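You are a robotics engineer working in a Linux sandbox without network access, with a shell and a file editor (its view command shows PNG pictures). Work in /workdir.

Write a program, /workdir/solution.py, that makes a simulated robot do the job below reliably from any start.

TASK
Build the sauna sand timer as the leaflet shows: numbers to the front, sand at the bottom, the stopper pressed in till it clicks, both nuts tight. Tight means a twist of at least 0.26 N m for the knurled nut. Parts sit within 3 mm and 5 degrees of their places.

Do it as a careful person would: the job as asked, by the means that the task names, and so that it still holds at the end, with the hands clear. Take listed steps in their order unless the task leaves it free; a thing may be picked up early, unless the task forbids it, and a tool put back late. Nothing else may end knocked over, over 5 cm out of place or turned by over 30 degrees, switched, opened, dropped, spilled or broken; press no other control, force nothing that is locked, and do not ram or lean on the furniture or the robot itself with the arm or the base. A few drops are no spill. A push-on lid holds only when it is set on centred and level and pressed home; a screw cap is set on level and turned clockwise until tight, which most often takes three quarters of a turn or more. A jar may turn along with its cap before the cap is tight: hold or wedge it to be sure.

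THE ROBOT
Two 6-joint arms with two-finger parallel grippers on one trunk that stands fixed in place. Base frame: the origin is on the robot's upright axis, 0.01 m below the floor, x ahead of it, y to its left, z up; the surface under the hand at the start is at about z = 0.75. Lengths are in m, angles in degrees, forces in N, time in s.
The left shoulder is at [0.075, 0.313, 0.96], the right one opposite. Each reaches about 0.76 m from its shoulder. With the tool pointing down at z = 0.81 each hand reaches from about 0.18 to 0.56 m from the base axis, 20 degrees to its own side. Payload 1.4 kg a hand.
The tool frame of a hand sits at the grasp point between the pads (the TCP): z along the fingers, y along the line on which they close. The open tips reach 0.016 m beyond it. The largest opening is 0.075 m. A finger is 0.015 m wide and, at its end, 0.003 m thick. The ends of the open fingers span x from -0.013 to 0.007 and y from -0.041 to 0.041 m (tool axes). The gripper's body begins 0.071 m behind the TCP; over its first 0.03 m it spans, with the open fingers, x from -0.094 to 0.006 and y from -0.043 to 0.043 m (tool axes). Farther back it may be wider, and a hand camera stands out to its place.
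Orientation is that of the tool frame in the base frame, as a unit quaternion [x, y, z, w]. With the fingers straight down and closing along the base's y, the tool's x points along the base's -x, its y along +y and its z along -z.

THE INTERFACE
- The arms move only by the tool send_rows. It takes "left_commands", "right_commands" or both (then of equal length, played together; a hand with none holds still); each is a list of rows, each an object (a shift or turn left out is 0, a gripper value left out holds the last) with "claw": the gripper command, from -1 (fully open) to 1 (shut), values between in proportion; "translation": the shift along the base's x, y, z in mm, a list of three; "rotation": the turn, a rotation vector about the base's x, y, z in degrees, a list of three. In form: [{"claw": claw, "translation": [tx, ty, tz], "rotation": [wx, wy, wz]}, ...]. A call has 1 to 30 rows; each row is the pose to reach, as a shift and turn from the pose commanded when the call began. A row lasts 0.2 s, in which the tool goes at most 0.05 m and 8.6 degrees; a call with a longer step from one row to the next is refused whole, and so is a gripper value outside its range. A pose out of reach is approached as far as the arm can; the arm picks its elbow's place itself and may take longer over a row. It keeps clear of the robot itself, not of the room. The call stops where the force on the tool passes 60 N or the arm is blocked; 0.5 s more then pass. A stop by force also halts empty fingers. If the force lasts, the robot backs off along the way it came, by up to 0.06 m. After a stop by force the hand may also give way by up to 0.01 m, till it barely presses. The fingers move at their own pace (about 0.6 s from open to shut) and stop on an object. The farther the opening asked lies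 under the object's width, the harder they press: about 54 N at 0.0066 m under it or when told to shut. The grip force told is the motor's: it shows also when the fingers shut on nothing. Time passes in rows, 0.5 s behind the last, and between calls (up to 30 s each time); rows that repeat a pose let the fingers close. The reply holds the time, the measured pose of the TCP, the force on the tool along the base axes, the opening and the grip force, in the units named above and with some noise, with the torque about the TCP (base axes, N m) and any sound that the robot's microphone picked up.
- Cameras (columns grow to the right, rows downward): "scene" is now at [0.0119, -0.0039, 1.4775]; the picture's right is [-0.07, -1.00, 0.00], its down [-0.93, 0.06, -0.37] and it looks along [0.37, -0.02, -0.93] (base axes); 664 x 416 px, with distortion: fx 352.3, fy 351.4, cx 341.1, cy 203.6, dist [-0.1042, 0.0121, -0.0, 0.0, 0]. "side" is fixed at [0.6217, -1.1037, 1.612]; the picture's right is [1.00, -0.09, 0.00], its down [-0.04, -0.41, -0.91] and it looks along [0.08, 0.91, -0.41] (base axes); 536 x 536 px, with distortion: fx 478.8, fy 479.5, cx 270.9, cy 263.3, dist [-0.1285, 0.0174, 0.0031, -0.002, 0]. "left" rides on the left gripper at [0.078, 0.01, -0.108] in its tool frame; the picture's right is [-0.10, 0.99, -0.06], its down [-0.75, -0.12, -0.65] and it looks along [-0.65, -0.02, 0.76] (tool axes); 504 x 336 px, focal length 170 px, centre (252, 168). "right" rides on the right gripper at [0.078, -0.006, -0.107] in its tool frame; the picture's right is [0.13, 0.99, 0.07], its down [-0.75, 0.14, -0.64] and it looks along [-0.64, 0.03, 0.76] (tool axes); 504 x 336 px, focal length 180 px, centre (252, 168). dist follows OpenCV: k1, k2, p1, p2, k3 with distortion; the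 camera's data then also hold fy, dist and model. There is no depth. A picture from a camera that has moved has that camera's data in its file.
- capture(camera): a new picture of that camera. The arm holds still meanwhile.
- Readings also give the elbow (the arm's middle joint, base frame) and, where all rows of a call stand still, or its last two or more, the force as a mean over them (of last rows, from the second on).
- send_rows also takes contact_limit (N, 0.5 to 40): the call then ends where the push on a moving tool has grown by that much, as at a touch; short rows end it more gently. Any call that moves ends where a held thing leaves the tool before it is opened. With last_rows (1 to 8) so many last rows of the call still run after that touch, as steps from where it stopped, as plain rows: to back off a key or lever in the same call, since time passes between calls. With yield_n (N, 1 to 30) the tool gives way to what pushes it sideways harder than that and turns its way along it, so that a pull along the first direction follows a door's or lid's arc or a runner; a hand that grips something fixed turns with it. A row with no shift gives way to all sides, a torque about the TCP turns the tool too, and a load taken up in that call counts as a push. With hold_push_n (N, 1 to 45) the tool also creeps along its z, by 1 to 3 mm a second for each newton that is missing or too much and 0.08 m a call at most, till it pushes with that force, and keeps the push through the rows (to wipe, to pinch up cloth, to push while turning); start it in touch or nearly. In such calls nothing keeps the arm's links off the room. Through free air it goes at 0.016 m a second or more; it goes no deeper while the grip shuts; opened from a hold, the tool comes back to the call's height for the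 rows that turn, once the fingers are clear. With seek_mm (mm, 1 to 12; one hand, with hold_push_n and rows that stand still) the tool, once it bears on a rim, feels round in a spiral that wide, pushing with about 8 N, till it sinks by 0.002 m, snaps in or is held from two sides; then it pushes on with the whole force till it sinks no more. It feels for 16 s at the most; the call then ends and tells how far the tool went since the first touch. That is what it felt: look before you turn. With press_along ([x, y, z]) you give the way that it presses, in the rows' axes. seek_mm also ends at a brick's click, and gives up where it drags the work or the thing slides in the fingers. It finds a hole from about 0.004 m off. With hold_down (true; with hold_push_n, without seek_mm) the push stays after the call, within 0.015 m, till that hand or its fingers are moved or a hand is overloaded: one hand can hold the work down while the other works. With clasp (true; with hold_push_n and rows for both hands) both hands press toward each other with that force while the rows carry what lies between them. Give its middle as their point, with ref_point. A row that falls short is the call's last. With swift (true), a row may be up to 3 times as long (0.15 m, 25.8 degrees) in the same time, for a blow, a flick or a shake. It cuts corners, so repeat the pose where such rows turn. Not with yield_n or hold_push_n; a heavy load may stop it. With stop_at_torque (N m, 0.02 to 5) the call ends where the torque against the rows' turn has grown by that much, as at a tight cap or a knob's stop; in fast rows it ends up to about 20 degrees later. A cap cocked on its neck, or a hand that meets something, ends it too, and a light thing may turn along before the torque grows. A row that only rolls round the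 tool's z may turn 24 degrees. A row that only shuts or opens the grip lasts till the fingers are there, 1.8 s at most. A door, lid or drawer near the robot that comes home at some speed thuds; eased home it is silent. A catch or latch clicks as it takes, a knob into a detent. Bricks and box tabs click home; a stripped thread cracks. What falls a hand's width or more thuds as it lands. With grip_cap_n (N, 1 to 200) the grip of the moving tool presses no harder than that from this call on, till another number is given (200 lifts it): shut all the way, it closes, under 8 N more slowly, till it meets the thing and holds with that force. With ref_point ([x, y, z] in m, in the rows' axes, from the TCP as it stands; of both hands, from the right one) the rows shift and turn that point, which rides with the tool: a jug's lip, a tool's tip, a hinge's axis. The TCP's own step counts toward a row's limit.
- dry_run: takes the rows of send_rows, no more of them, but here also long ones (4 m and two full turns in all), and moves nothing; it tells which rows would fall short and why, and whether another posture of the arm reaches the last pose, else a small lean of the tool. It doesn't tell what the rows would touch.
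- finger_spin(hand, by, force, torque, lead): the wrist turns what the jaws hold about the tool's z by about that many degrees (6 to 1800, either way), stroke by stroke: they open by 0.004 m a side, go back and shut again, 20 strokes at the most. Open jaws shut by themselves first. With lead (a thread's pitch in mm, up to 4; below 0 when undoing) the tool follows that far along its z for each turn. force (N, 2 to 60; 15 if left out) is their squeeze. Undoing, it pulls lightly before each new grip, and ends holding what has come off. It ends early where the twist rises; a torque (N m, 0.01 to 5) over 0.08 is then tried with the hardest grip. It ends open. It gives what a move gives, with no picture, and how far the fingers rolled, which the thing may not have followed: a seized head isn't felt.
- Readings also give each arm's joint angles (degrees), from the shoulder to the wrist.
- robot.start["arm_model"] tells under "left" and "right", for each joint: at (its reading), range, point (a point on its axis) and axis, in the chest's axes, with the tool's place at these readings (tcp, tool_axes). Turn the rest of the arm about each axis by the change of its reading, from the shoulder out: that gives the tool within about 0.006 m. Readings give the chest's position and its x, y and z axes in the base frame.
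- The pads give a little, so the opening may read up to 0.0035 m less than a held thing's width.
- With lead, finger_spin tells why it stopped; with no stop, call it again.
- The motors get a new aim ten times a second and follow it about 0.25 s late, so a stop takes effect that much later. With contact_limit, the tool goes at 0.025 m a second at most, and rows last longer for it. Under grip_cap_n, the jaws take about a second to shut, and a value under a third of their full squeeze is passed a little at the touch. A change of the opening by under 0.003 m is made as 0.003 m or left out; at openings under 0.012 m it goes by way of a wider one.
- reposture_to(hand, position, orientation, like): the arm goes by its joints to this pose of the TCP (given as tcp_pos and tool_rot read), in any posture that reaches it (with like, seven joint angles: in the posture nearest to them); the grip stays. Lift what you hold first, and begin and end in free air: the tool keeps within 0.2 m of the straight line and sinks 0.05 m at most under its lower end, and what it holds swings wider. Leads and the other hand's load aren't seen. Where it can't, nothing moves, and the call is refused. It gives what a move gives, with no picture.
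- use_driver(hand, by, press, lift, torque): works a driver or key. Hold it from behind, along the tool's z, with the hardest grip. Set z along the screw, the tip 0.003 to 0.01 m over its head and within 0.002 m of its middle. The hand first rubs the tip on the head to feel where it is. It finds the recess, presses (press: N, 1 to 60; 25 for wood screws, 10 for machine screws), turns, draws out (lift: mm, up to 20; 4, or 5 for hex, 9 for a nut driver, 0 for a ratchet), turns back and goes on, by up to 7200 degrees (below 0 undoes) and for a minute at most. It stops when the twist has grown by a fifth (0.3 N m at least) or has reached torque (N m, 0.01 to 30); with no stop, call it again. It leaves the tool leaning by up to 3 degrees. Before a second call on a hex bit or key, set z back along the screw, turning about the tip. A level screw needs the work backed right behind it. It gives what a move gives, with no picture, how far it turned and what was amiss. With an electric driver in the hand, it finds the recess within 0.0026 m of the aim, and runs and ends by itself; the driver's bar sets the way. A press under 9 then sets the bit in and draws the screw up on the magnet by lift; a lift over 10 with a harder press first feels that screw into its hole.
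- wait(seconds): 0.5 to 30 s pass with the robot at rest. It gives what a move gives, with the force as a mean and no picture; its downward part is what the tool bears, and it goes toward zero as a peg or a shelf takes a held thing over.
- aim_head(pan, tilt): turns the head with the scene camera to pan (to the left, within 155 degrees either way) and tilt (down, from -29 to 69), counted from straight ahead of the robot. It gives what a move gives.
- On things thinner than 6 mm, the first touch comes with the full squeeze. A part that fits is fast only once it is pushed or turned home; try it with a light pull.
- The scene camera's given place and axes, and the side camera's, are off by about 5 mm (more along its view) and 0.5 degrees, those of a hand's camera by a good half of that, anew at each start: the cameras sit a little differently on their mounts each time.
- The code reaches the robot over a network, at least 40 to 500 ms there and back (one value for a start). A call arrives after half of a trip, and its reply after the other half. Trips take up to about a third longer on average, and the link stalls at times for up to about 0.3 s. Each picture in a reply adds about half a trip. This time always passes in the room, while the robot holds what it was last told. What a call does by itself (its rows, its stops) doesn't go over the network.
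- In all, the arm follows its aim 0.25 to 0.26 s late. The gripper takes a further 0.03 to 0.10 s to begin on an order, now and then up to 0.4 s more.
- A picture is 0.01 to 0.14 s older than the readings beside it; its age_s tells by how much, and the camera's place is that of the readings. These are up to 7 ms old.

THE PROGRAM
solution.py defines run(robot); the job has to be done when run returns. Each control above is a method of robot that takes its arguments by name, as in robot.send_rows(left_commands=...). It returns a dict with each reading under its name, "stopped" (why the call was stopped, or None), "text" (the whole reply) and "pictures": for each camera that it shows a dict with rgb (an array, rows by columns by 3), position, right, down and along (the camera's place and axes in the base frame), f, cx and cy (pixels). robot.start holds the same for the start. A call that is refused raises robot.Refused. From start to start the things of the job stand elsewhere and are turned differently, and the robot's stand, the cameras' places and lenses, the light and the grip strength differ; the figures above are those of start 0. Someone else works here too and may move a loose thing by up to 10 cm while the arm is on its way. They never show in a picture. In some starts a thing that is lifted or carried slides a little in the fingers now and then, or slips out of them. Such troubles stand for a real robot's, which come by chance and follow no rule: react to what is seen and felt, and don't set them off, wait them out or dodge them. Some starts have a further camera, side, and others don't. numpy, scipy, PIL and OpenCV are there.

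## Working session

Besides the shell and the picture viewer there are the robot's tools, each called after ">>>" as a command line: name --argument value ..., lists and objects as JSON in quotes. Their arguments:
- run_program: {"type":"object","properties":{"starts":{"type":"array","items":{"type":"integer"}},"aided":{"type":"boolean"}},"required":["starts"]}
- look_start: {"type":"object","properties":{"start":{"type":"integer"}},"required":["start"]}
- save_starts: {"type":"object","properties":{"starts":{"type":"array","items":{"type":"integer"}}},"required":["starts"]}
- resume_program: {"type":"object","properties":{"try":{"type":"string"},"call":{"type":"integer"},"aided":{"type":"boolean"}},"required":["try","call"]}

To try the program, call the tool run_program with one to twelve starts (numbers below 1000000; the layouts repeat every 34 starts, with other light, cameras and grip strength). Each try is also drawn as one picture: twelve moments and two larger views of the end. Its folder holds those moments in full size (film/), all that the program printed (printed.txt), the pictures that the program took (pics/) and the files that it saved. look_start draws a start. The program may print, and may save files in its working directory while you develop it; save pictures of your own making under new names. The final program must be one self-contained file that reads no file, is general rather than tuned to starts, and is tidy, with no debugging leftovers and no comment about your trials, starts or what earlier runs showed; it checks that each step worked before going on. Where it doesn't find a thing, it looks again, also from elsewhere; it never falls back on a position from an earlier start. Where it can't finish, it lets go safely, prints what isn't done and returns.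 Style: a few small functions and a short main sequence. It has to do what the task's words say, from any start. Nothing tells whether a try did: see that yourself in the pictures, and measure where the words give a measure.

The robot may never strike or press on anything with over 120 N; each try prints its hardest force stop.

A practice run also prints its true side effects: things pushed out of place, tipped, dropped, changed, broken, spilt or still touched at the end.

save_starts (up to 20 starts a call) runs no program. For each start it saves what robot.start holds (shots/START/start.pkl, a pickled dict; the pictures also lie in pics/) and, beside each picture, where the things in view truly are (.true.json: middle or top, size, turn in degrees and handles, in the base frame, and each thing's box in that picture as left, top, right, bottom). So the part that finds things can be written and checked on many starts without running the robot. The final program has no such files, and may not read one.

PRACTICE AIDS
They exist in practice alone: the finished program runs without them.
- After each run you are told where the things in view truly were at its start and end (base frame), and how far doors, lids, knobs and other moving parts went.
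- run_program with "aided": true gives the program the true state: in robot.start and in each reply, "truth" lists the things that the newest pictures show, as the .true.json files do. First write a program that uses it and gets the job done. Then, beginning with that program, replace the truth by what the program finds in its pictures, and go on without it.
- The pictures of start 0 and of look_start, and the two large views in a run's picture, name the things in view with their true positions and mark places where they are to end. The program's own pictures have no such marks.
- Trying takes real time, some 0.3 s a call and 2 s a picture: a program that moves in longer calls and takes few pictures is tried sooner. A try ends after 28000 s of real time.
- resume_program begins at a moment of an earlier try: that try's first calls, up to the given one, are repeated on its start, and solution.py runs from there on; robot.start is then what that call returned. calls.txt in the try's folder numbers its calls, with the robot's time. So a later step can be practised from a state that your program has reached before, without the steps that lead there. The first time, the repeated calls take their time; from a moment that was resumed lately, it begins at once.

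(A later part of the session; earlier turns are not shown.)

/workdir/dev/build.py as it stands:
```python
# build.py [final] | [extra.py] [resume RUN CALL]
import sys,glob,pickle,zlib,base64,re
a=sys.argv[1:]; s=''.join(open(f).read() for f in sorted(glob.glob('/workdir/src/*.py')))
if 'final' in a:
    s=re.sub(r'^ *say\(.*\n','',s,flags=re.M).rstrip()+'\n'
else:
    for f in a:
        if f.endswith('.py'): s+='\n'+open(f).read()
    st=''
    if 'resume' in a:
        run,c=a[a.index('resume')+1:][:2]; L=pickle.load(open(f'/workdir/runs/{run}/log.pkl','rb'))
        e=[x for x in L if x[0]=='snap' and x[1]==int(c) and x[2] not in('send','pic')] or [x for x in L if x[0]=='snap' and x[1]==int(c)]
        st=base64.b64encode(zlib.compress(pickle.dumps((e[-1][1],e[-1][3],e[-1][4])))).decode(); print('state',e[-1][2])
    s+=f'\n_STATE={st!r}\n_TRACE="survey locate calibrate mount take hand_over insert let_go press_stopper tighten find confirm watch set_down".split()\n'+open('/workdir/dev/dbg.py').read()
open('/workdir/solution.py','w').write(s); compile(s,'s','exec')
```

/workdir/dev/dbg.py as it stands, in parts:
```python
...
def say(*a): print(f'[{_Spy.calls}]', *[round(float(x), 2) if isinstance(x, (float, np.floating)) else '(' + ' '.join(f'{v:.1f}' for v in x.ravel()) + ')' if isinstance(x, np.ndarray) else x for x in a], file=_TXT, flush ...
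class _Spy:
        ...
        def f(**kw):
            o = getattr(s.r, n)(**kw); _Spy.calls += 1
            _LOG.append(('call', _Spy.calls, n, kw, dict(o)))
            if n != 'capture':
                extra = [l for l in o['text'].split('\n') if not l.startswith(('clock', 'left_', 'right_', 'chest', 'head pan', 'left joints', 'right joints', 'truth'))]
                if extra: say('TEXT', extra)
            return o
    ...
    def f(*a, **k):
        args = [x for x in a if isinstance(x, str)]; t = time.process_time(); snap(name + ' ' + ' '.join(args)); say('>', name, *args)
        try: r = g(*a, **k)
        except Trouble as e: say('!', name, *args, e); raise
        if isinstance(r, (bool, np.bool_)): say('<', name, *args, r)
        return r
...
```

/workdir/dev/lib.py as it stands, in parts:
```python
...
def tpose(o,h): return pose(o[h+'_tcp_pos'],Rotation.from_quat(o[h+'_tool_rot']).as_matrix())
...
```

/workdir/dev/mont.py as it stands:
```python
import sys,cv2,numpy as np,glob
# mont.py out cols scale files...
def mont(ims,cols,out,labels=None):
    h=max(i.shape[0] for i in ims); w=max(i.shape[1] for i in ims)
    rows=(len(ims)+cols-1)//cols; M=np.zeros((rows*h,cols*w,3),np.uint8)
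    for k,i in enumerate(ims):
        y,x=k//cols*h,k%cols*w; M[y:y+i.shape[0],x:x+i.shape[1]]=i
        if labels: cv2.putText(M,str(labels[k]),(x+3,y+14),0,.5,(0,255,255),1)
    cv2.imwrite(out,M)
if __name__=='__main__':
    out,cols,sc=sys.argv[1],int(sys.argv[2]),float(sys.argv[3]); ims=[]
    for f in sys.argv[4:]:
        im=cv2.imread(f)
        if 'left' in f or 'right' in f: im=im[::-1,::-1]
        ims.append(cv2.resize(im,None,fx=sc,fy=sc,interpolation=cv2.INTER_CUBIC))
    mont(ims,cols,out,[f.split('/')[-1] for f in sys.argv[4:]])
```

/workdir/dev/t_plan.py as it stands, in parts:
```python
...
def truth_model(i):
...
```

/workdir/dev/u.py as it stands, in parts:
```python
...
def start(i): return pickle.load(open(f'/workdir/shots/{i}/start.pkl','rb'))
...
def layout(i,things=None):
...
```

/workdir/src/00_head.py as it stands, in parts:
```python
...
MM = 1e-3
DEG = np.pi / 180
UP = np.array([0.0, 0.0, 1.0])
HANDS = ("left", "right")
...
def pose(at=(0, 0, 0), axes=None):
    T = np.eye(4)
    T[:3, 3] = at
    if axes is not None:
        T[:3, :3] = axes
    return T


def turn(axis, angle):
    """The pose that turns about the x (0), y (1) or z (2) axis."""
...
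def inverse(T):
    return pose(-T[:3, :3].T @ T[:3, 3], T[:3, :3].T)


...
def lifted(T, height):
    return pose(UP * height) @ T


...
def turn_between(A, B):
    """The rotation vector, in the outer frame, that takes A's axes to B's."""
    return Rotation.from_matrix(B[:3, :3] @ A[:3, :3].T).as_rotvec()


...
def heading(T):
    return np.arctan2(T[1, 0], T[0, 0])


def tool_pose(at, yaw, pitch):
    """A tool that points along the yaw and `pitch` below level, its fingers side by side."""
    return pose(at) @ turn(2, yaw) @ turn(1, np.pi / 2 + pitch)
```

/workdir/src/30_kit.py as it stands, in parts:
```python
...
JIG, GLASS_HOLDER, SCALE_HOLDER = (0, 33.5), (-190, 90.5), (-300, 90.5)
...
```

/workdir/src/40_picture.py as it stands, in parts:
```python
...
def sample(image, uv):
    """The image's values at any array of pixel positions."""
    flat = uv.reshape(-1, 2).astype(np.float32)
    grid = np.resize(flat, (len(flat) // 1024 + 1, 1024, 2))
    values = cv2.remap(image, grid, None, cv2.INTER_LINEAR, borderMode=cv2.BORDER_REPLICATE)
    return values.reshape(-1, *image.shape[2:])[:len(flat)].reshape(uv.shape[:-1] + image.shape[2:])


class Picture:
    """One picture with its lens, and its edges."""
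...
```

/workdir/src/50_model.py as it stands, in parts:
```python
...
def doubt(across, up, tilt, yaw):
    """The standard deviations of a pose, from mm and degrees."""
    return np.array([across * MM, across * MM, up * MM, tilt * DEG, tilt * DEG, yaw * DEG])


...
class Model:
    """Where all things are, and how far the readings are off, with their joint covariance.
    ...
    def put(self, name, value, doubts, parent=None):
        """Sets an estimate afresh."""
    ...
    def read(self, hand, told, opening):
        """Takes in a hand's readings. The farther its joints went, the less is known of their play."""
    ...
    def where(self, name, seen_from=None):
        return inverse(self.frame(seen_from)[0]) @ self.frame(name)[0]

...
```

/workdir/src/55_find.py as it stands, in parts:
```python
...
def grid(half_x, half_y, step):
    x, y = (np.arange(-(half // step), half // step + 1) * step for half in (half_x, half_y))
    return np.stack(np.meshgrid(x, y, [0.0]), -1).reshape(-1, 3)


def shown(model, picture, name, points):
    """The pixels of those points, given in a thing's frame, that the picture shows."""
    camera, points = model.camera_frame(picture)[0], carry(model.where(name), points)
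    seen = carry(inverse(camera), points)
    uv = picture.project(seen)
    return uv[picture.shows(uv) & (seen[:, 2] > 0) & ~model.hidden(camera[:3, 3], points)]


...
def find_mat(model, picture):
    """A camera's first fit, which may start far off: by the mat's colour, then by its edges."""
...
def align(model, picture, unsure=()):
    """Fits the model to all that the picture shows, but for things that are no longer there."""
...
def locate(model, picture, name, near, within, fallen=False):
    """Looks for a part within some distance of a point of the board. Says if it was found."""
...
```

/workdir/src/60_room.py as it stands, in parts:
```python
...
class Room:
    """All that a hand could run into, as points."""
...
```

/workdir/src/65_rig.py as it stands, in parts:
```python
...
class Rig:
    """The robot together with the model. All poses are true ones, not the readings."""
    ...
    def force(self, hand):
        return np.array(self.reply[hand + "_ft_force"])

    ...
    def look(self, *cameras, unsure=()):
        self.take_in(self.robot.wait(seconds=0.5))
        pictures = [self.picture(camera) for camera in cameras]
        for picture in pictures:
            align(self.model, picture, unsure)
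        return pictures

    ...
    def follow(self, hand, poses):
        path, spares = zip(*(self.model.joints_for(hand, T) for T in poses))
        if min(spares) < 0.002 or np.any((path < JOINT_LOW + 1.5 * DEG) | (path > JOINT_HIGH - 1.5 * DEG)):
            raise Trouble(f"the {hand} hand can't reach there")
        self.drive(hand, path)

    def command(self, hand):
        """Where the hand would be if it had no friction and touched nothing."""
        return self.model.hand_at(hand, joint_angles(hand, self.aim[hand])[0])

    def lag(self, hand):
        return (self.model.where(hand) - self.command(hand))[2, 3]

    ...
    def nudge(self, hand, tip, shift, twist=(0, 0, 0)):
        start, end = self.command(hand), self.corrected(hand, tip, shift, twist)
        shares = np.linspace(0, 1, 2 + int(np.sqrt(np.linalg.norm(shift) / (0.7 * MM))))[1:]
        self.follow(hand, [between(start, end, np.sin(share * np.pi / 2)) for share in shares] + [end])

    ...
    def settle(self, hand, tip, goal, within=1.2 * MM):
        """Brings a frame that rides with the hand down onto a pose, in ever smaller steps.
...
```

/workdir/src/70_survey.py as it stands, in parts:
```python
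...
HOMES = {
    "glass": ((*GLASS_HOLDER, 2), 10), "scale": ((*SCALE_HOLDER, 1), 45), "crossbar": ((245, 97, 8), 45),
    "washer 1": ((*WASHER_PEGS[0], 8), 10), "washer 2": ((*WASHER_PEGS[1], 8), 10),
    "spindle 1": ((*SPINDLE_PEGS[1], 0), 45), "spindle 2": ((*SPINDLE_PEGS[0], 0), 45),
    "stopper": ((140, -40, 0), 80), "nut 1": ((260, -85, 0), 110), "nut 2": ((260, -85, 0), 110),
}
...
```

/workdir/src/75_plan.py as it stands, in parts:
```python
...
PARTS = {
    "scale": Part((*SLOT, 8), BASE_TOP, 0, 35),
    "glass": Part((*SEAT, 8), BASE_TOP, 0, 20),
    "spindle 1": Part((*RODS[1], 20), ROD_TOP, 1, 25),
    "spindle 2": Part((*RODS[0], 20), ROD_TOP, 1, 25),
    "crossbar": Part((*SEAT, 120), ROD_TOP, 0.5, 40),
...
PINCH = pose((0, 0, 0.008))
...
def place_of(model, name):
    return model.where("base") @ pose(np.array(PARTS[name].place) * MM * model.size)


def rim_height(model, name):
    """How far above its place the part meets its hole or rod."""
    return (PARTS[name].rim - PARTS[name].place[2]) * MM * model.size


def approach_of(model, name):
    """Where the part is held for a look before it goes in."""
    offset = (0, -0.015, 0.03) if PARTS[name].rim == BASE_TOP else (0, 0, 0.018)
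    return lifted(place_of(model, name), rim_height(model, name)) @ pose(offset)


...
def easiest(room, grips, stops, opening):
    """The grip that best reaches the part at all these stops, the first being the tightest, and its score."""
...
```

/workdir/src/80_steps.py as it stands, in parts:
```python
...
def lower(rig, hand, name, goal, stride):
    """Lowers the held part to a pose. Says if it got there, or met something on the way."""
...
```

```bash
cd /workdir && grep -v settle runs/027_start28/log.txt | grep -v '^ ' | tr -d "'(),"| cut -c1-200
```

```text
[800] 55.3
[802] 9 0.2 -0.3 13.1 -7.75 0.1 23.8 [dle -159.0 0 bar -93.0 0 her 99.0 0 nut 59.0 0]
[804] 12 0.2 -0.5 13.1 -10.52 0.08 23.8 [dle -159.0 0 bar -93.0 0 her 99.0 0 nut 56.0 0]
[806] 15 0.4 -1.0 13.0 -13.29 0.14 23.8 [dle -159.0 1 bar -93.0 1 her 99.0 1 nut 53.0 1]
[808] 18 0.4 -1.1 12.9 -16.02 0.13 23.8 [dle -159.0 1 bar -94.0 1 her 98.0 1 nut 51.0 1]
[810] 21 0.2 -1.2 13.1 -18.43 0.2 23.8 [dle -159.0 1 bar -94.0 1 her 98.0 1 nut 48.0 1]
[812] 24 0.4 -1.0 13.2 -21.22 0.27 23.8 [dle -159.0 1 bar -94.0 1 her 97.0 1 nut 45.0 1]
[814] 27 0.1 -1.0 13.2 -23.96 0.27 23.8 [dle -159.0 0 bar -94.0 0 her 97.0 0 nut 43.0 0]
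[816] 30 0.1 -1.0 13.2 -26.7 0.4 23.8 [dle -159.0 0 bar -94.0 0 her 97.0 0 nut 40.0 0]
[818] 33 -0.2 -1.0 13.3 -29.37 0.45 23.8 [dle -159.0 0 bar -94.0 0 her 96.0 0 nut 37.0 0]
[820] 36 -0.0 -0.6 13.2 -32.05 0.46 23.8 [dle -159.0 0 bar -94.0 0 her 96.0 0 nut 35.0 0]
[822] 39 -0.1 -0.5 13.1 -34.87 0.49 23.8 [dle -159.0 0 bar -94.0 0 her 96.0 0 nut 33.0 0]
[824] 42 -0.5 -0.6 13.1 -37.87 0.47 23.5 [dle -159.0 0 bar -94.0 0 her 95.0 0 nut 32.0 0]
[826] 45 -0.2 -0.6 13.2 -40.7 0.47 23.5 [dle -159.0 0 bar -94.0 0 her 95.0 0 nut 32.0 0]
[828] 48 -0.4 -0.5 13.1 -43.78 0.52 23.5 [dle -159.0 0 bar -94.0 0 her 95.0 0 nut 31.0 0]
[830] 51 -0.6 -0.5 13.2 -46.15 0.6 23.5 [dle -159.0 0 bar -94.0 0 her 94.0 0 nut 30.0 0]
[832] 54 -0.6 -0.6 13.2 -48.81 0.67 23.5 [dle -159.0 0 bar -94.0 0 her 94.0 0 nut 28.0 0]
[834] 57 -0.6 -0.8 13.2 -51.24 0.71 23.5 [dle -159.0 0 bar -94.0 0 her 93.0 0 nut 25.0 0]
[836] 60 -0.5 -0.6 13.3 -53.77 0.87 23.5 [dle -159.0 0 bar -94.0 0 her 93.0 0 nut 23.0 0]
[838] 63 -0.4 -0.7 13.3 -56.06 0.83 23.5 [dle -159.0 1 bar -94.0 1 her 92.0 1 nut 21.0 1]
[840] 66 -0.5 -0.7 13.2 -59.09 0.9 23.8 [dle -159.0 1 bar -94.0 1 her 92.0 1 nut 19.0 1]
[842] 69 -0.5 -0.4 13.3 -61.7 0.93 23.8 [dle -159.0 0 bar -94.0 0 her 91.0 0 nut 17.0 0]
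[844] 72 -0.4 -0.6 13.4 -63.93 1.0 23.8 [dle -159.0 1 bar -94.0 1 her 91.0 1 nut 15.0 1]
[846] 75 -0.3 -0.7 13.3 -66.67 1.1 23.8 [dle -159.0 1 bar -94.0 1 her 90.0 1 nut 12.0 1]
[848] 78 -0.3 -0.6 13.2 -69.34 1.12 23.8 [dle -159.0 1 bar -94.0 1 her 90.0 1 nut 10.0 1]
[850] 81 -0.3 -0.6 13.3 -72.19 1.16 23.8 [dle -159.0 1 bar -94.0 1 her 89.0 1 nut 9.0 1]
[852] 84 -0.5 -0.4 13.3 -75.22 1.13 23.8 [dle -159.0 1 bar -94.0 1 her 89.0 1 nut 7.0 1]
[852] cpu 1
```

```bash
cd /workdir && cat > dev/m3.py <<'EOF'
def run(robot):
    rig = Rig(robot); model = rig.model; hand, name = 'right', 'nut 2'
    spin = turn(2, heading(inverse(place_of(model, name)) @ model.where(name))); rim = rim_height(model, name)
    def level(height): return lifted(place_of(model, name), height)
    def state():
        E = inverse(place_of(model, name)) @ model.where(name) @ inverse(spin)
        return E[:3, 3] / MM, turn_between(np.eye(4), E) / DEG, rig.force(hand), rig.lag(hand) / MM
    for off, twist in ((4.5, 30), (3.2, 30), (2.2, 0), (2.2, 30), (1.4, 0), (1.4, 30), (0, 0), (0, 30)):
        O = pose((0, off * MM, 0))
        rig.settle(hand, model.values[name], level(rim + 0.006) @ O @ spin, 1 * MM)
        rig.look(*HANDS)
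        rig.settle(hand, model.values[name], level(rim + 0.003) @ O @ spin, 0.6 * MM)
        lower(rig, hand, name, level(0) @ O @ spin, 3 * MM)
        rig.look(*HANDS)
        say('at', off, twist, *state())
        if twist:
            A = rig.command(hand); C = pose(model.where(name)[:3, 3])
            rig.follow(hand, [C @ turn(2, -a * DEG) @ inverse(C) @ A for a in range(5, twist + 1, 5)]); say('turned', *state())
        rig.nudge(hand, PINCH, 0.022 * UP); say('pulled', *state())
        if state()[0][2] < 13: break
EOF
python dev/build.py dev/m3.py resume 023_start28 578
```

```text
state confirm nut 2
```

>>> resume_program --try "023_start28" --call 578 --aided true

```text
start 28: the program ran to its end; ended at 1299 s after 117 calls; force stops 0; side effects: timer nut0 is still touched; picture: runs/028_start28/film.png
truly, at the start (base frame, m): minute scale middle [0.522, 0.269, 0.808], turned -91.0 degrees; sand glass middle [0.517, 0.164, 0.813], turned -154.0 degrees; spindle middle [0.4, 0.273, 0.804], turned -122.0 degrees; spindle middle [0.384, 0.189, 0.804], turned -145.0 degrees; timer crossbar middle [0.499, -0.237, 0.77], turned 105.0 degrees; timer washer middle [0.414, -0.243, 0.766], turned -67.0 degrees; timer washer middle [0.41, -0.308, 0.766], turned 87.0 degrees; rubber stopper middle [0.353, -0.109, 0.767], turned 134.0 degrees; knurled nut middle [0.34, -0.256, 0.764], turned -21.0 degrees; knurled nut middle [0.306, -0.313, 0.764], turned -179.0 degrees; timer base middle [0.455, -0.015, 0.826], turned -93.0 degrees; sand timer kit board middle [0.423, -0.014, 0.764], turned -93.0 degrees
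truly, at the end (base frame, m): minute scale middle [0.471, -0.016, 0.815], turned -92.0 degrees; sand glass middle [0.451, -0.015, 0.819], turned -169.0 degrees; spindle middle [0.453, 0.038, 0.823], turned -150.0 degrees; spindle middle [0.448, -0.069, 0.823], turned -159.0 degrees; timer crossbar middle [0.45, -0.015, 0.878], turned -93.0 degrees; timer washer middle [0.452, 0.038, 0.886], turned -40.0 degrees; timer washer middle [0.446, -0.068, 0.887], turned 109.0 degrees; rubber stopper middle [0.45, -0.015, 0.888], turned 133.0 degrees; knurled nut middle [0.447, -0.068, 0.905], turned -39.0 degrees; knurled nut middle [0.306, -0.313, 0.764], turned -179.0 degrees; timer base middle [0.453, -0.015, 0.826], turned -93.0 degrees; sand timer kit board middle [0.423, -0.013, 0.764], turned -93.0 degrees; timer leaflet middle [0.758, 0.007, 0.877], turned -95.0 degrees; sauna pail kit board middle [0.418, -0.013, 0.488], turned -93.0 degrees
```

```bash
cd /workdir && grep -v settle runs/028_start28/log.txt | grep -v '^ ' | cut -c1-200
```

```text
[588]    lower (0.5 0.1 -10.2) 2.99 (1.2 -0.7 -0.1)
[589]    lower (-0.2 -0.2 -8.2) 3.99 (0.0 0.0 0.3)
[590]    lower (-0.6 -0.5 -8.1) 6.89 (-0.5 -0.3 3.7)
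[591]    lower (-0.9 -0.3 -8.0) 9.77 (-0.9 -0.3 5.3)
[594] at 4.5 30 (-0.6 5.0 8.2) (0.6 -0.7 -0.5) (-1.3 0.0 2.8) 9.77
[595] turned (3.6 6.8 8.1) (1.0 -0.1 -30.7) (-2.1 -2.8 1.9) 9.83
[596] pulled (5.2 4.1 18.5) (0.1 -1.3 -30.8) (-2.0 -1.0 -1.3) -1.59
[608]    lower (0.1 0.1 -10.4) 2.84 (0.1 0.4 -0.3)
[609]    lower (-0.6 -0.1 -9.8) 5.23 (-0.9 0.7 -0.3)
[610]    lower (-1.2 -0.3 -8.1) 6.52 (-0.2 0.6 2.8)
[611]    lower (-1.4 -0.4 -7.9) 9.31 (-0.7 -0.2 5.3)
[614] at 3.2 30 (-0.3 4.4 8.1) (0.5 -0.6 -0.7) (-0.1 -0.3 3.5) 9.42
[615] turned (4.6 6.3 8.3) (1.2 -0.5 -30.7) (1.1 -1.2 -0.6) 9.52
[616] pulled (6.1 4.1 18.0) (0.5 -1.5 -30.7) (-0.7 -2.1 -1.0) -2.68
[630]    lower (-0.7 -0.1 -11.7) 5.47 (-0.6 0.0 -0.2)
[631]    lower (0.5 0.2 -8.2) 4.99 (-2.0 0.5 3.7)
[632]    lower (0.5 0.1 -8.2) 7.98 (-2.5 0.0 1.4)
[633]    lower (0.4 0.0 -8.0) 10.77 (-2.2 -1.0 4.3)
[636] at 2.2 0 (-0.3 1.0 8.4) (0.5 0.4 0.3) (-1.1 0.0 3.3) 10.75
[637] pulled (-0.6 1.0 15.8) (0.2 0.2 0.3) (-1.1 -1.0 -1.0) -4.29
[650]    lower (-0.6 -0.4 -10.2) 1.73 (0.2 0.2 -0.6)
[651]    lower (-0.7 -0.5 -8.9) 3.42 (0.0 1.4 1.0)
[652]    lower (-0.8 -0.5 -8.6) 6.12 (-0.3 -0.4 2.4)
[653]    lower (-2.4 -1.8 -8.5) 9.03 (-1.5 -0.8 4.1)
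[656] at 2.2 30 (-1.8 4.8 8.6) (1.1 0.5 0.1) (-0.5 1.1 2.3) 9.03
[657] turned (2.5 6.8 7.9) (1.6 0.9 -29.3) (-1.9 -3.4 2.0) 8.96
[658] pulled (4.1 3.5 19.2) (0.6 -0.4 -29.4) (-1.0 -1.1 -0.9) -1.57
[667]    lower (0.9 0.0 -8.5) 0.94 (0.4 -1.1 0.3)
[668]    lower (0.9 -0.0 -8.4) 3.84 (-1.6 0.0 0.5)
[669]    lower (0.8 0.0 -8.2) 6.64 (-1.2 0.7 5.6)
[672] at 1.4 0 (0.1 0.7 8.7) (0.0 0.0 -29.0) (-0.1 -0.5 4.3) 6.64
[673] pulled (-0.1 -0.0 16.9) (-0.4 -0.2 -29.0) (-1.3 -0.8 -0.9) -6.82
[687]    lower (0.4 0.6 -10.0) 3.22 (0.0 0.4 -0.3)
[688]    lower (0.3 0.1 -8.4) 4.56 (-0.3 0.5 3.3)
[689]    lower (0.2 -0.0 -8.3) 7.46 (-0.1 -1.2 3.2)
[690]    lower (0.1 -0.1 -8.0) 10.25 (0.1 -1.6 7.2)
[693] at 1.4 30 (-0.1 0.8 8.6) (0.4 0.1 -0.4) (-0.4 0.1 5.4) 10.24
[694] turned (1.6 2.8 8.2) (1.3 0.7 -28.9) (-2.3 -1.1 2.5) 10.08
[695] pulled (2.0 -0.8 9.6) (-0.2 -0.1 -29.6) (-0.5 0.0 -5.1) -10.32
[695] cpu 8
```

```bash
cd /workdir/dev && cat t_plan.py t_bar.py; ls *.pkl ../shots/0 2>/dev/null | head -20
```

```text
from lib import *
def truth_model(i):
    TT,k=layout(i); m=Model(); m.values['size'][0]=k
    for h in HANDS: m.read(h,PARKED[h],.075); m.put(h+' lens',pose((.078,0,-.108),np.array([[0,1,0],[-.76,0,-.65],[-.65,0,.76]]).T),doubt(1,1,1,1),h)
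    m.put('board',TT['board'],doubt(1,1,1,1))
    for a in('spindle','washer'):
        if (inverse(TT['board'])@TT[a+' 1'])[0,3]**2>(inverse(TT['board'])@TT[a+' 2'])[0,3]**2: TT[a+' 1'],TT[a+' 2']=TT[a+' 2'],TT[a+' 1']
    TT['crossbar'][2,3]=TT['board'][2,3]+.008*k
    for n in list(KIT)[2:]: m.put(n,inverse(TT['board'])@TT[n],doubt(1,1,1,1),'board')
    return m
def pit(T): return round(np.degrees(np.arcsin(-T[2,2])))
if __name__=='__main__':
  for i in map(int,sys.argv[1:]):
    m=truth_model(i); t0=time.time(); out=[]
    for n in PARTS:
        h='left' if m.values[n][0,3]<0 else 'right'; G=grips_for(m,h,n)
        g=max(G,key=lambda g:g.score) if G else None
        out.append(f'{n[:2]} {g.score:.2f}/{pit(g.take)}' if g else f'{n[:2]} -------')
        m.put(n,pose(np.array(PARTS[n].place)*MM*m.size),doubt(1,1,1,1),'base')
    print(f'{i:2d}',' '.join(out),f'{time.time()-t0:.0f}s',flush=True)
from t_plan import *
for i in (0,1,2,3,4,5,6,7,9,12,13,14,15,19,22,25,27,30,32):
    m=truth_model(i); n='crossbar'; at=m.where(n); room=Room(m,'right',HANDS); out=[]
    for phis,als in(((0,),(0,)),((8,-8),(0,)),((15,-15),(0,)),((0,),(20,-20)),((8,-8),(15,-15))):
        b=(0,)
        for x,pt in itertools.product((0,20,-20,40,-40),range(42,100,8)):
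            G=[pose(np.array((x,0,11.3-abs(ph)*.15))*MM*m.size)@turn(0,ph*DEG)@tool_pose((0,0,0),(y+al)*DEG,pt*DEG)@inverse(PINCH) for y in(0,180) for ph in phis for al in als]
            b=max(b,(round(float(easiest(room,G,[at,lifted(at,.03)],.056 if als==(0,) else .07)[0]),2),x,pt))
        out.append(str(b) if b[0] else '-')
    pl={h:[round(float(max(easiest(Room(m,h,HANDS+(n,)),[tool_pose(np.array((x,0,11.3))*MM,y*DEG,pt*DEG)@inverse(PINCH) for y in(0,180) for x in(0,25,-25)],[place_of(m,n),approach_of(m,n)],.052)[0],0)),1) for pt in(42,58)] for h in HANDS}
    print(i,*out,pl)
../shots/0:
pics
start.pkl
```

```bash
cd /workdir/dev && export OMP_NUM_THREADS=1 OPENBLAS_NUM_THREADS=1 && cat > t_bar.py <<'EOF'
from t_plan import *
for i in map(int,sys.argv[1:]):
    m=truth_model(i); n='crossbar'; at=m.where(n)
    for k in list(PARTS)[:4]: m.put(k,pose(np.array(PARTS[k].place)*MM*m.size),doubt(1,1,1,1),'base')
    R={h:Room(m,h,HANDS+(n,)) for h in HANDS}
    def side(pt): return [tool_pose(np.array((x,0,11.3))*MM,y*DEG,pt*DEG)@inverse(PINCH) for y in(0,180) for x in(0,25,-25)]
    def wall(pt): return [turn(2,y*DEG)@tool_pose(np.array((0,-18,10))*MM,90*DEG,pt*DEG)@turn(2,r*DEG)@inverse(PINCH) for y in(0,180) for r in (90,-90)]
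    def diag(pt): return [turn(2,y*DEG)@tool_pose(np.array((0,0,30))*MM,90*DEG,pt*DEG)@turn(2,r*DEG)@inverse(PINCH) for y in(0,180) for r in (90,-90)]
    def rng(f,h,stops,w):
        ok=[pt for pt in range(18,91,4) if easiest(R[h],f(pt),stops,w)[0]>.15]; return f'{ok[0]}-{ok[-1]}' if ok else '-----'
    T=[at,lifted(at,.03)]; P=[place_of(m,n),approach_of(m,n)]
    print(f'{i:2d}',np.round(at[:2,3],2),round(heading(m.values[n])/DEG),'side',rng(side,'right',T,.056),rng(side,'right',P,.05),rng(side,'left',P,.05),'wall',rng(wall,'right',T,.02),rng(wall,'right',P,.02))
EOF
python t_bar.py 0 1 2 3 4 5 6 7 9 > /tmp/1 & python t_bar.py 12 13 14 15 19 22 25 27 30 32 > /tmp/2; wait; cat /tmp/1 /tmp/2
```

```text
 0 [ 0.55 -0.12] 26 side 54-58 18-42 18-78 wall 26-90 18-50
 1 [ 0.64 -0.28] 0 side ----- 22-30 18-42 wall 30-78 18-78
 2 [ 0.53 -0.03] -6 side 42-90 18-30 22-90 wall 26-78 -----
 3 [ 0.57 -0.11] 37 side ----- 18-42 22-58 wall 34-86 18-34
 4 [ 0.6  -0.21] 179 side ----- 18-30 18-50 wall 30-86 18-58
 5 [ 0.61 -0.2 ] -127 side 42-70 18-38 18-50 wall 26-66 18-58
 6 [ 0.65 -0.24] -164 side ----- ----- 18-42 wall 30-78 18-74
 7 [ 0.65 -0.25] 46 side 42-58 18-22 18-38 wall 34-50 18-74
 9 [ 0.65 -0.18] -20 side ----- 18-18 18-58 wall 34-74 18-54
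12 [ 0.63 -0.14] -177 side ----- 18-18 18-58 wall 42-74 18-54
13 [ 0.56 -0.07] 44 side 42-66 18-42 18-90 wall 30-74 18-58
14 [ 0.63 -0.26] 151 side 42-50 22-38 18-46 wall 54-58 18-82
15 [ 0.56 -0.12] -147 side 42-90 18-50 18-90 wall 34-90 18-58
19 [ 0.56 -0.13] -176 side 42-90 18-46 22-90 wall 34-90 18-42
22 [ 0.6  -0.32] 156 side 42-74 18-42 ----- wall 26-82 18-62
25 [ 0.54 -0.19] -148 side 42-90 18-54 ----- wall 34-90 18-46
27 [ 0.61 -0.15] -33 side 42-66 18-30 18-66 wall 30-62 18-46
30 [ 0.59 -0.08] -31 side 42-62 18-30 18-86 wall ----- 18-54
32 [ 0.57 -0.27] 4 side 42-90 18-58 18-22 wall 34-90 18-66
```

>>> save_starts --starts '[36,62,63,70,96,97,104,130,131,138,164,165]'

```text
shots/36: start.pkl, pics/000_scene.true.json, pics/000_right.true.json, pics/000_left.true.json, pics/000_side.true.json
shots/62: start.pkl, pics/000_scene.true.json, pics/000_right.true.json, pics/000_left.true.json, pics/000_side.true.json
shots/63: start.pkl, pics/000_scene.true.json, pics/000_right.true.json, pics/000_left.true.json, pics/000_side.true.json
shots/70: start.pkl, pics/000_scene.true.json, pics/000_right.true.json, pics/000_left.true.json, pics/000_side.true.json
shots/96: start.pkl, pics/000_scene.true.json, pics/000_right.true.json, pics/000_left.true.json, pics/000_side.true.json
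shots/97: start.pkl, pics/000_scene.true.json, pics/000_right.true.json, pics/000_left.true.json, pics/000_side.true.json
shots/104: start.pkl, pics/000_scene.true.json, pics/000_right.true.json, pics/000_left.true.json, pics/000_side.true.json
shots/130: start.pkl, pics/000_scene.true.json, pics/000_right.true.json, pics/000_left.true.json, pics/000_side.true.json
shots/131: start.pkl, pics/000_scene.true.json, pics/000_right.true.json, pics/000_left.true.json, pics/000_side.true.json
shots/138: start.pkl, pics/000_scene.true.json, pics/000_right.true.json, pics/000_left.true.json, pics/000_side.true.json
shots/164: start.pkl, pics/000_scene.true.json, pics/000_right.true.json, pics/000_left.true.json, pics/000_side.true.json
shots/165: start.pkl, pics/000_scene.true.json, pics/000_right.true.json, pics/000_left.true.json, pics/000_side.true.json
```

```bash
cd /workdir/dev && cat t_find.py u.py; ls ../runs/028_start28
```

```text
from lib import *
import copy
res={}
for i in range(0,36):
    o=start(i); m=Model(); TT,k=layout(i)
    for h in HANDS: m.read(h,tpose(o,h),.075)
    p=Picture('scene',o['pictures']['scene'])
    m.put('board',pose((.47,.04,.752))@turn(2,-np.pi/2),doubt(70,8,0,9)*[1.5,1,1,1,1,1])
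    for bl in((14,8,4,2),(6,4,2,1.5)): m.shift(m.values,m.search(p,['mat'],p.mat_edge,bl))
    m.put('board',m.values['board'],doubt(8,8,0,1))
    for bl in((4,3,2,1.5),): m.shift(m.values,m.search(p,['mat'],p.mat_edge,bl))
    m.put('base',pose((0,.0335*m.size,0)),doubt(1,0,0,.4),'board')
    m.fit(p,['board','base'],step=m.search(p,['board','base'])); note_mat_tint(m,p)
    for n in('scale','glass','spindle 1','crossbar','stopper','washer 1','nut 1'):
        t0=time.time(); z={'crossbar':8,'washer 1':8}.get(n,0)*MM
        C=candidates(m,p,n,[lifted(r,z) for r in resting_poses(n,False)]); t1=time.time()-t0
        tr=[(inverse(TT['board'])@T)[:2,3]*m.size/k for t,T in TT.items() if kind(t)==kind(n)]
        best=[(0,0,-1)]*len(tr); false=(0,0,-1); seen=[]
        for c,T in C:
            if any(np.linalg.norm(T[:2,3]-s)<.012 for s in seen): continue
            seen.append(T[:2,3])
            if len(seen)>8: break
            m2=copy.deepcopy(m); m2.put(n,T,doubt(2,0,0,4),'board'); m2.fit(p,[n],(1.4,1,.7)); s=sighting(m2,p,[n]) or 0
            d=[np.linalg.norm(m2.values[n][:2,3]-t) for t in tr]; r=(round(float(s+.5*c),2),round(float(s),2),len(seen))
            if min(d)<.008: best[np.argmin(d)]=max(best[np.argmin(d)],r)
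            elif min(d)>.03: false=max(false,r+(tuple((T[:2,3]*1000).round().tolist()),))
        res.setdefault(n,[]).append((i,min(best),false,t1))
for n,L in res.items():
    print(n,'time',np.mean([x[3] for x in L]).round(2),'true',np.percentile([x[1][:2] for x in L if x[1][0]],[0,10,50],0).T.tolist(),'false',np.percentile([x[2][:2] for x in L],[50,90,100],0).T.tolist())
    print('   bad',[(x[0],x[1][0],x[2][0],x[2][-1]) for x in L if x[1][0]<x[2][0]+.05])
import json,pickle,glob,os,numpy as np,cv2,sys
sys.path.insert(0,'/workdir/dev')
from mont import mont
np.set_printoptions(precision=4,suppress=True,linewidth=170)
def truth(i):
    T={}
    for f in glob.glob(f'/workdir/shots/{i}/pics/*.true.json'):
        for t in json.load(open(f))['things']: T[(t['name'],tuple(t['centre']))]=t
    return [T[k] for k in sorted(T)]
def start(i): return pickle.load(open(f'/workdir/shots/{i}/start.pkl','rb'))
def proj(c,P):
    R=np.array([c['right'],c['down'],c['along']]); q=(np.asarray(P)-c['position'])@R.T
    x,y=q[...,0]/q[...,2],q[...,1]/q[...,2]
    if c.get('dist') is not None:
        k1,k2,p1,p2,k3=c['dist']; r=x*x+y*y; g=1+k1*r+k2*r*r+k3*r**3
        x,y=x*g+2*p1*x*y+p2*(r+2*x*x),y*g+p1*(r+2*y*y)+2*p2*x*y
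    return np.stack([c['f']*x+c['cx'],c.get('fy',c['f'])*y+c['cy']],-1)
def crop(f,x,y,w,h,s):
    im=cv2.imread(f) if isinstance(f,str) else f
    if isinstance(f,str) and ('left' in f or 'right' in f): im=im[::-1,::-1]
    M=np.array([[s,0,-s*x],[0,s,-s*y]],float)
    return cv2.warpAffine(np.ascontiguousarray(im),M,(int(w*s),int(h*s)),flags=cv2.INTER_CUBIC)
NM={'minute scale':'scale','sand glass':'glass','timer crossbar':'crossbar','rubber stopper':'stopper','timer base':'base','sand timer kit board':'board','spindle':'spindle #','timer washer':'washer #','knurled nut':'nut #','timer leaflet':'leaflet'}
def _P(p,a):
    T=np.eye(4); T[:3,3]=p; c,s=np.cos(a),np.sin(a); T[:2,:2]=[[c,-s],[s,c]]; return T
def layout(i,things=None):
    "true poses (foot frames) and k; board/base inferred where the truth lacks them"
    TT={};cnt={}
    for t in things or truth(i):
        n=NM.get(t['name'],'other'); cnt[n]=cnt.get(n,0)+1; TT[n.replace('#',str(cnt[n]))]=_P([*t['centre'][:2],t['foot_top_z'][0]],np.radians(t['yaw']))
        if n=='crossbar': k=t['size'][0]/.15
    if 'base' not in TT:
        g=TT['glass'][:2,3]; w=(TT['washer 1']+TT['washer 2'])[:2,3]/2; a=np.arctan2(*(w-g)[::-1])-np.arctan2(-90.5,465)
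        B=_P([*g,TT['nut 1'][2,3]],a)@_P([.19*k,-.0905*k,0],0); TT['board']=B; TT['base']=B@_P([0,.0333*k,0],0)
    else: TT['board']=TT['base']@_P([0,-.0333*k,0],0)
    return TT,k
calls.txt
film
film.png
log.pkl
log.txt
pics
printed.txt
solution.py
```

```bash
cd /workdir/dev && export OMP_NUM_THREADS=1 OPENBLAS_NUM_THREADS=1 && cat > t_face.py <<'EOF'
from lib import *
for i in map(int,sys.argv[1:]):
    o=start(i); m=Model(); TT,k=layout(i)
    for h in HANDS: m.read(h,tpose(o,h),.075)
    p=Picture('scene',o['pictures']['scene'])
    m.put('board',TT['board'],doubt(10,5,0,2)); m.put("base", pose(np.array((*JIG, 0)) * MM * m.size), doubt(1.5, 0, 0, 0.5), "board")
    find_mat(m,p); align(m,p)
    if 'scene' not in m.mat_tint or not locate(m,p,'scale',np.array(HOMES['scale'][0])*MM*m.size,.045): print(i,'none'); continue
    out=[]
    for y in(-2.6,2.6):
        uv=shown(m,p,'scale',(grid(18,36,3)[:,[0,2,1]]+(0,y,62))*MM*m.size)
        if len(uv)>100: out.append(np.round(np.median(sample(p.tint,uv),0)-m.mat_tint['scene'],2))
    print(i,round(heading(inverse(TT['board'])@TT['scale'])/DEG),round(heading(m.values['scale'])/DEG),*out,end=' | ')
EOF
python t_face.py $(seq 0 23) > /tmp/1 & python t_face.py $(seq 24 36) 62 63 70 96 97 104 130 131 138 164 165 > /tmp/2; wait; cat /tmp/1 /tmp/2
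```

```text
0 -180 -2 [ 0.33 -0.5   0.  ] | 1 180 -2 [ 0.38 -0.47 -0.18] | 2 none
3 -180 1 [ 0.31 -0.48 -0.11] | 4 -177 3 [ 0.36 -0.65  0.01] | 5 180 -2 [ 0.41 -0.5  -0.2 ] | 6 none
7 173 -8 [ 0.38 -0.53 -0.22] | 8 180 -3 [ 0.34 -0.44 -0.25] | 9 180 -1 [ 0.36 -0.61 -0.14] | 10 -180 -1 [ 0.33 -0.57  0.09] | 11 180 0 [ 0.36 -0.6  -0.14] | 12 180 -2 [ 0.35 -0.55 -0.08] | 13 -180 15 [ 0.33 -0.85 -0.22] | 14 -180 0 [ 0.35 -0.99 -0.27] | 15 -180 -2 [ 0.4  -0.41 -0.19] | 16 -180 2 [ 0.39 -0.5   0.14] | 17 -180 -1 [ 0.41 -0.55 -0.21] | 18 none
19 179 -1 [ 0.36 -0.55  0.04] | 20 none
21 none
22 180 0 [ 0.36 -0.43  0.06] | 23 170 -9 [ 0.42 -0.34 -0.1 ] | 24 none
25 -180 0 [ 0.42 -0.48 -0.02] | 26 179 20 [ 0.28 -0.55 -0.47] | 27 180 -4 [ 0.35 -0.3  -0.04] | 28 2 3 [ 0.18 -0.12  0.23] | 29 0 0 [ 0.23 -0.09  0.31] | 30 none
31 -171 9 [ 0.33 -0.4   0.02] | 32 180 1 [ 0.31 -0.39 -0.01] | 33 -180 0 [ 0.41 -0.39 -0.18] | 34 none
35 180 -2 [ 0.44 -0.52 -0.09] | 36 1 -15 [ 0.2  -0.16  0.13] | 62 1 1 [ 0.19 -0.16  0.25] | 63 none
70 none
96 none
97 none
104 1 3 [ 0.2  -0.18  0.08] | 130 2 7 [ 0.21 -0.1   0.28] | 131 1 -1 [ 0.17 -0.11  0.22] | 138 none
164 1 5 [ 0.16 -0.17  0.34] | 165 none
```

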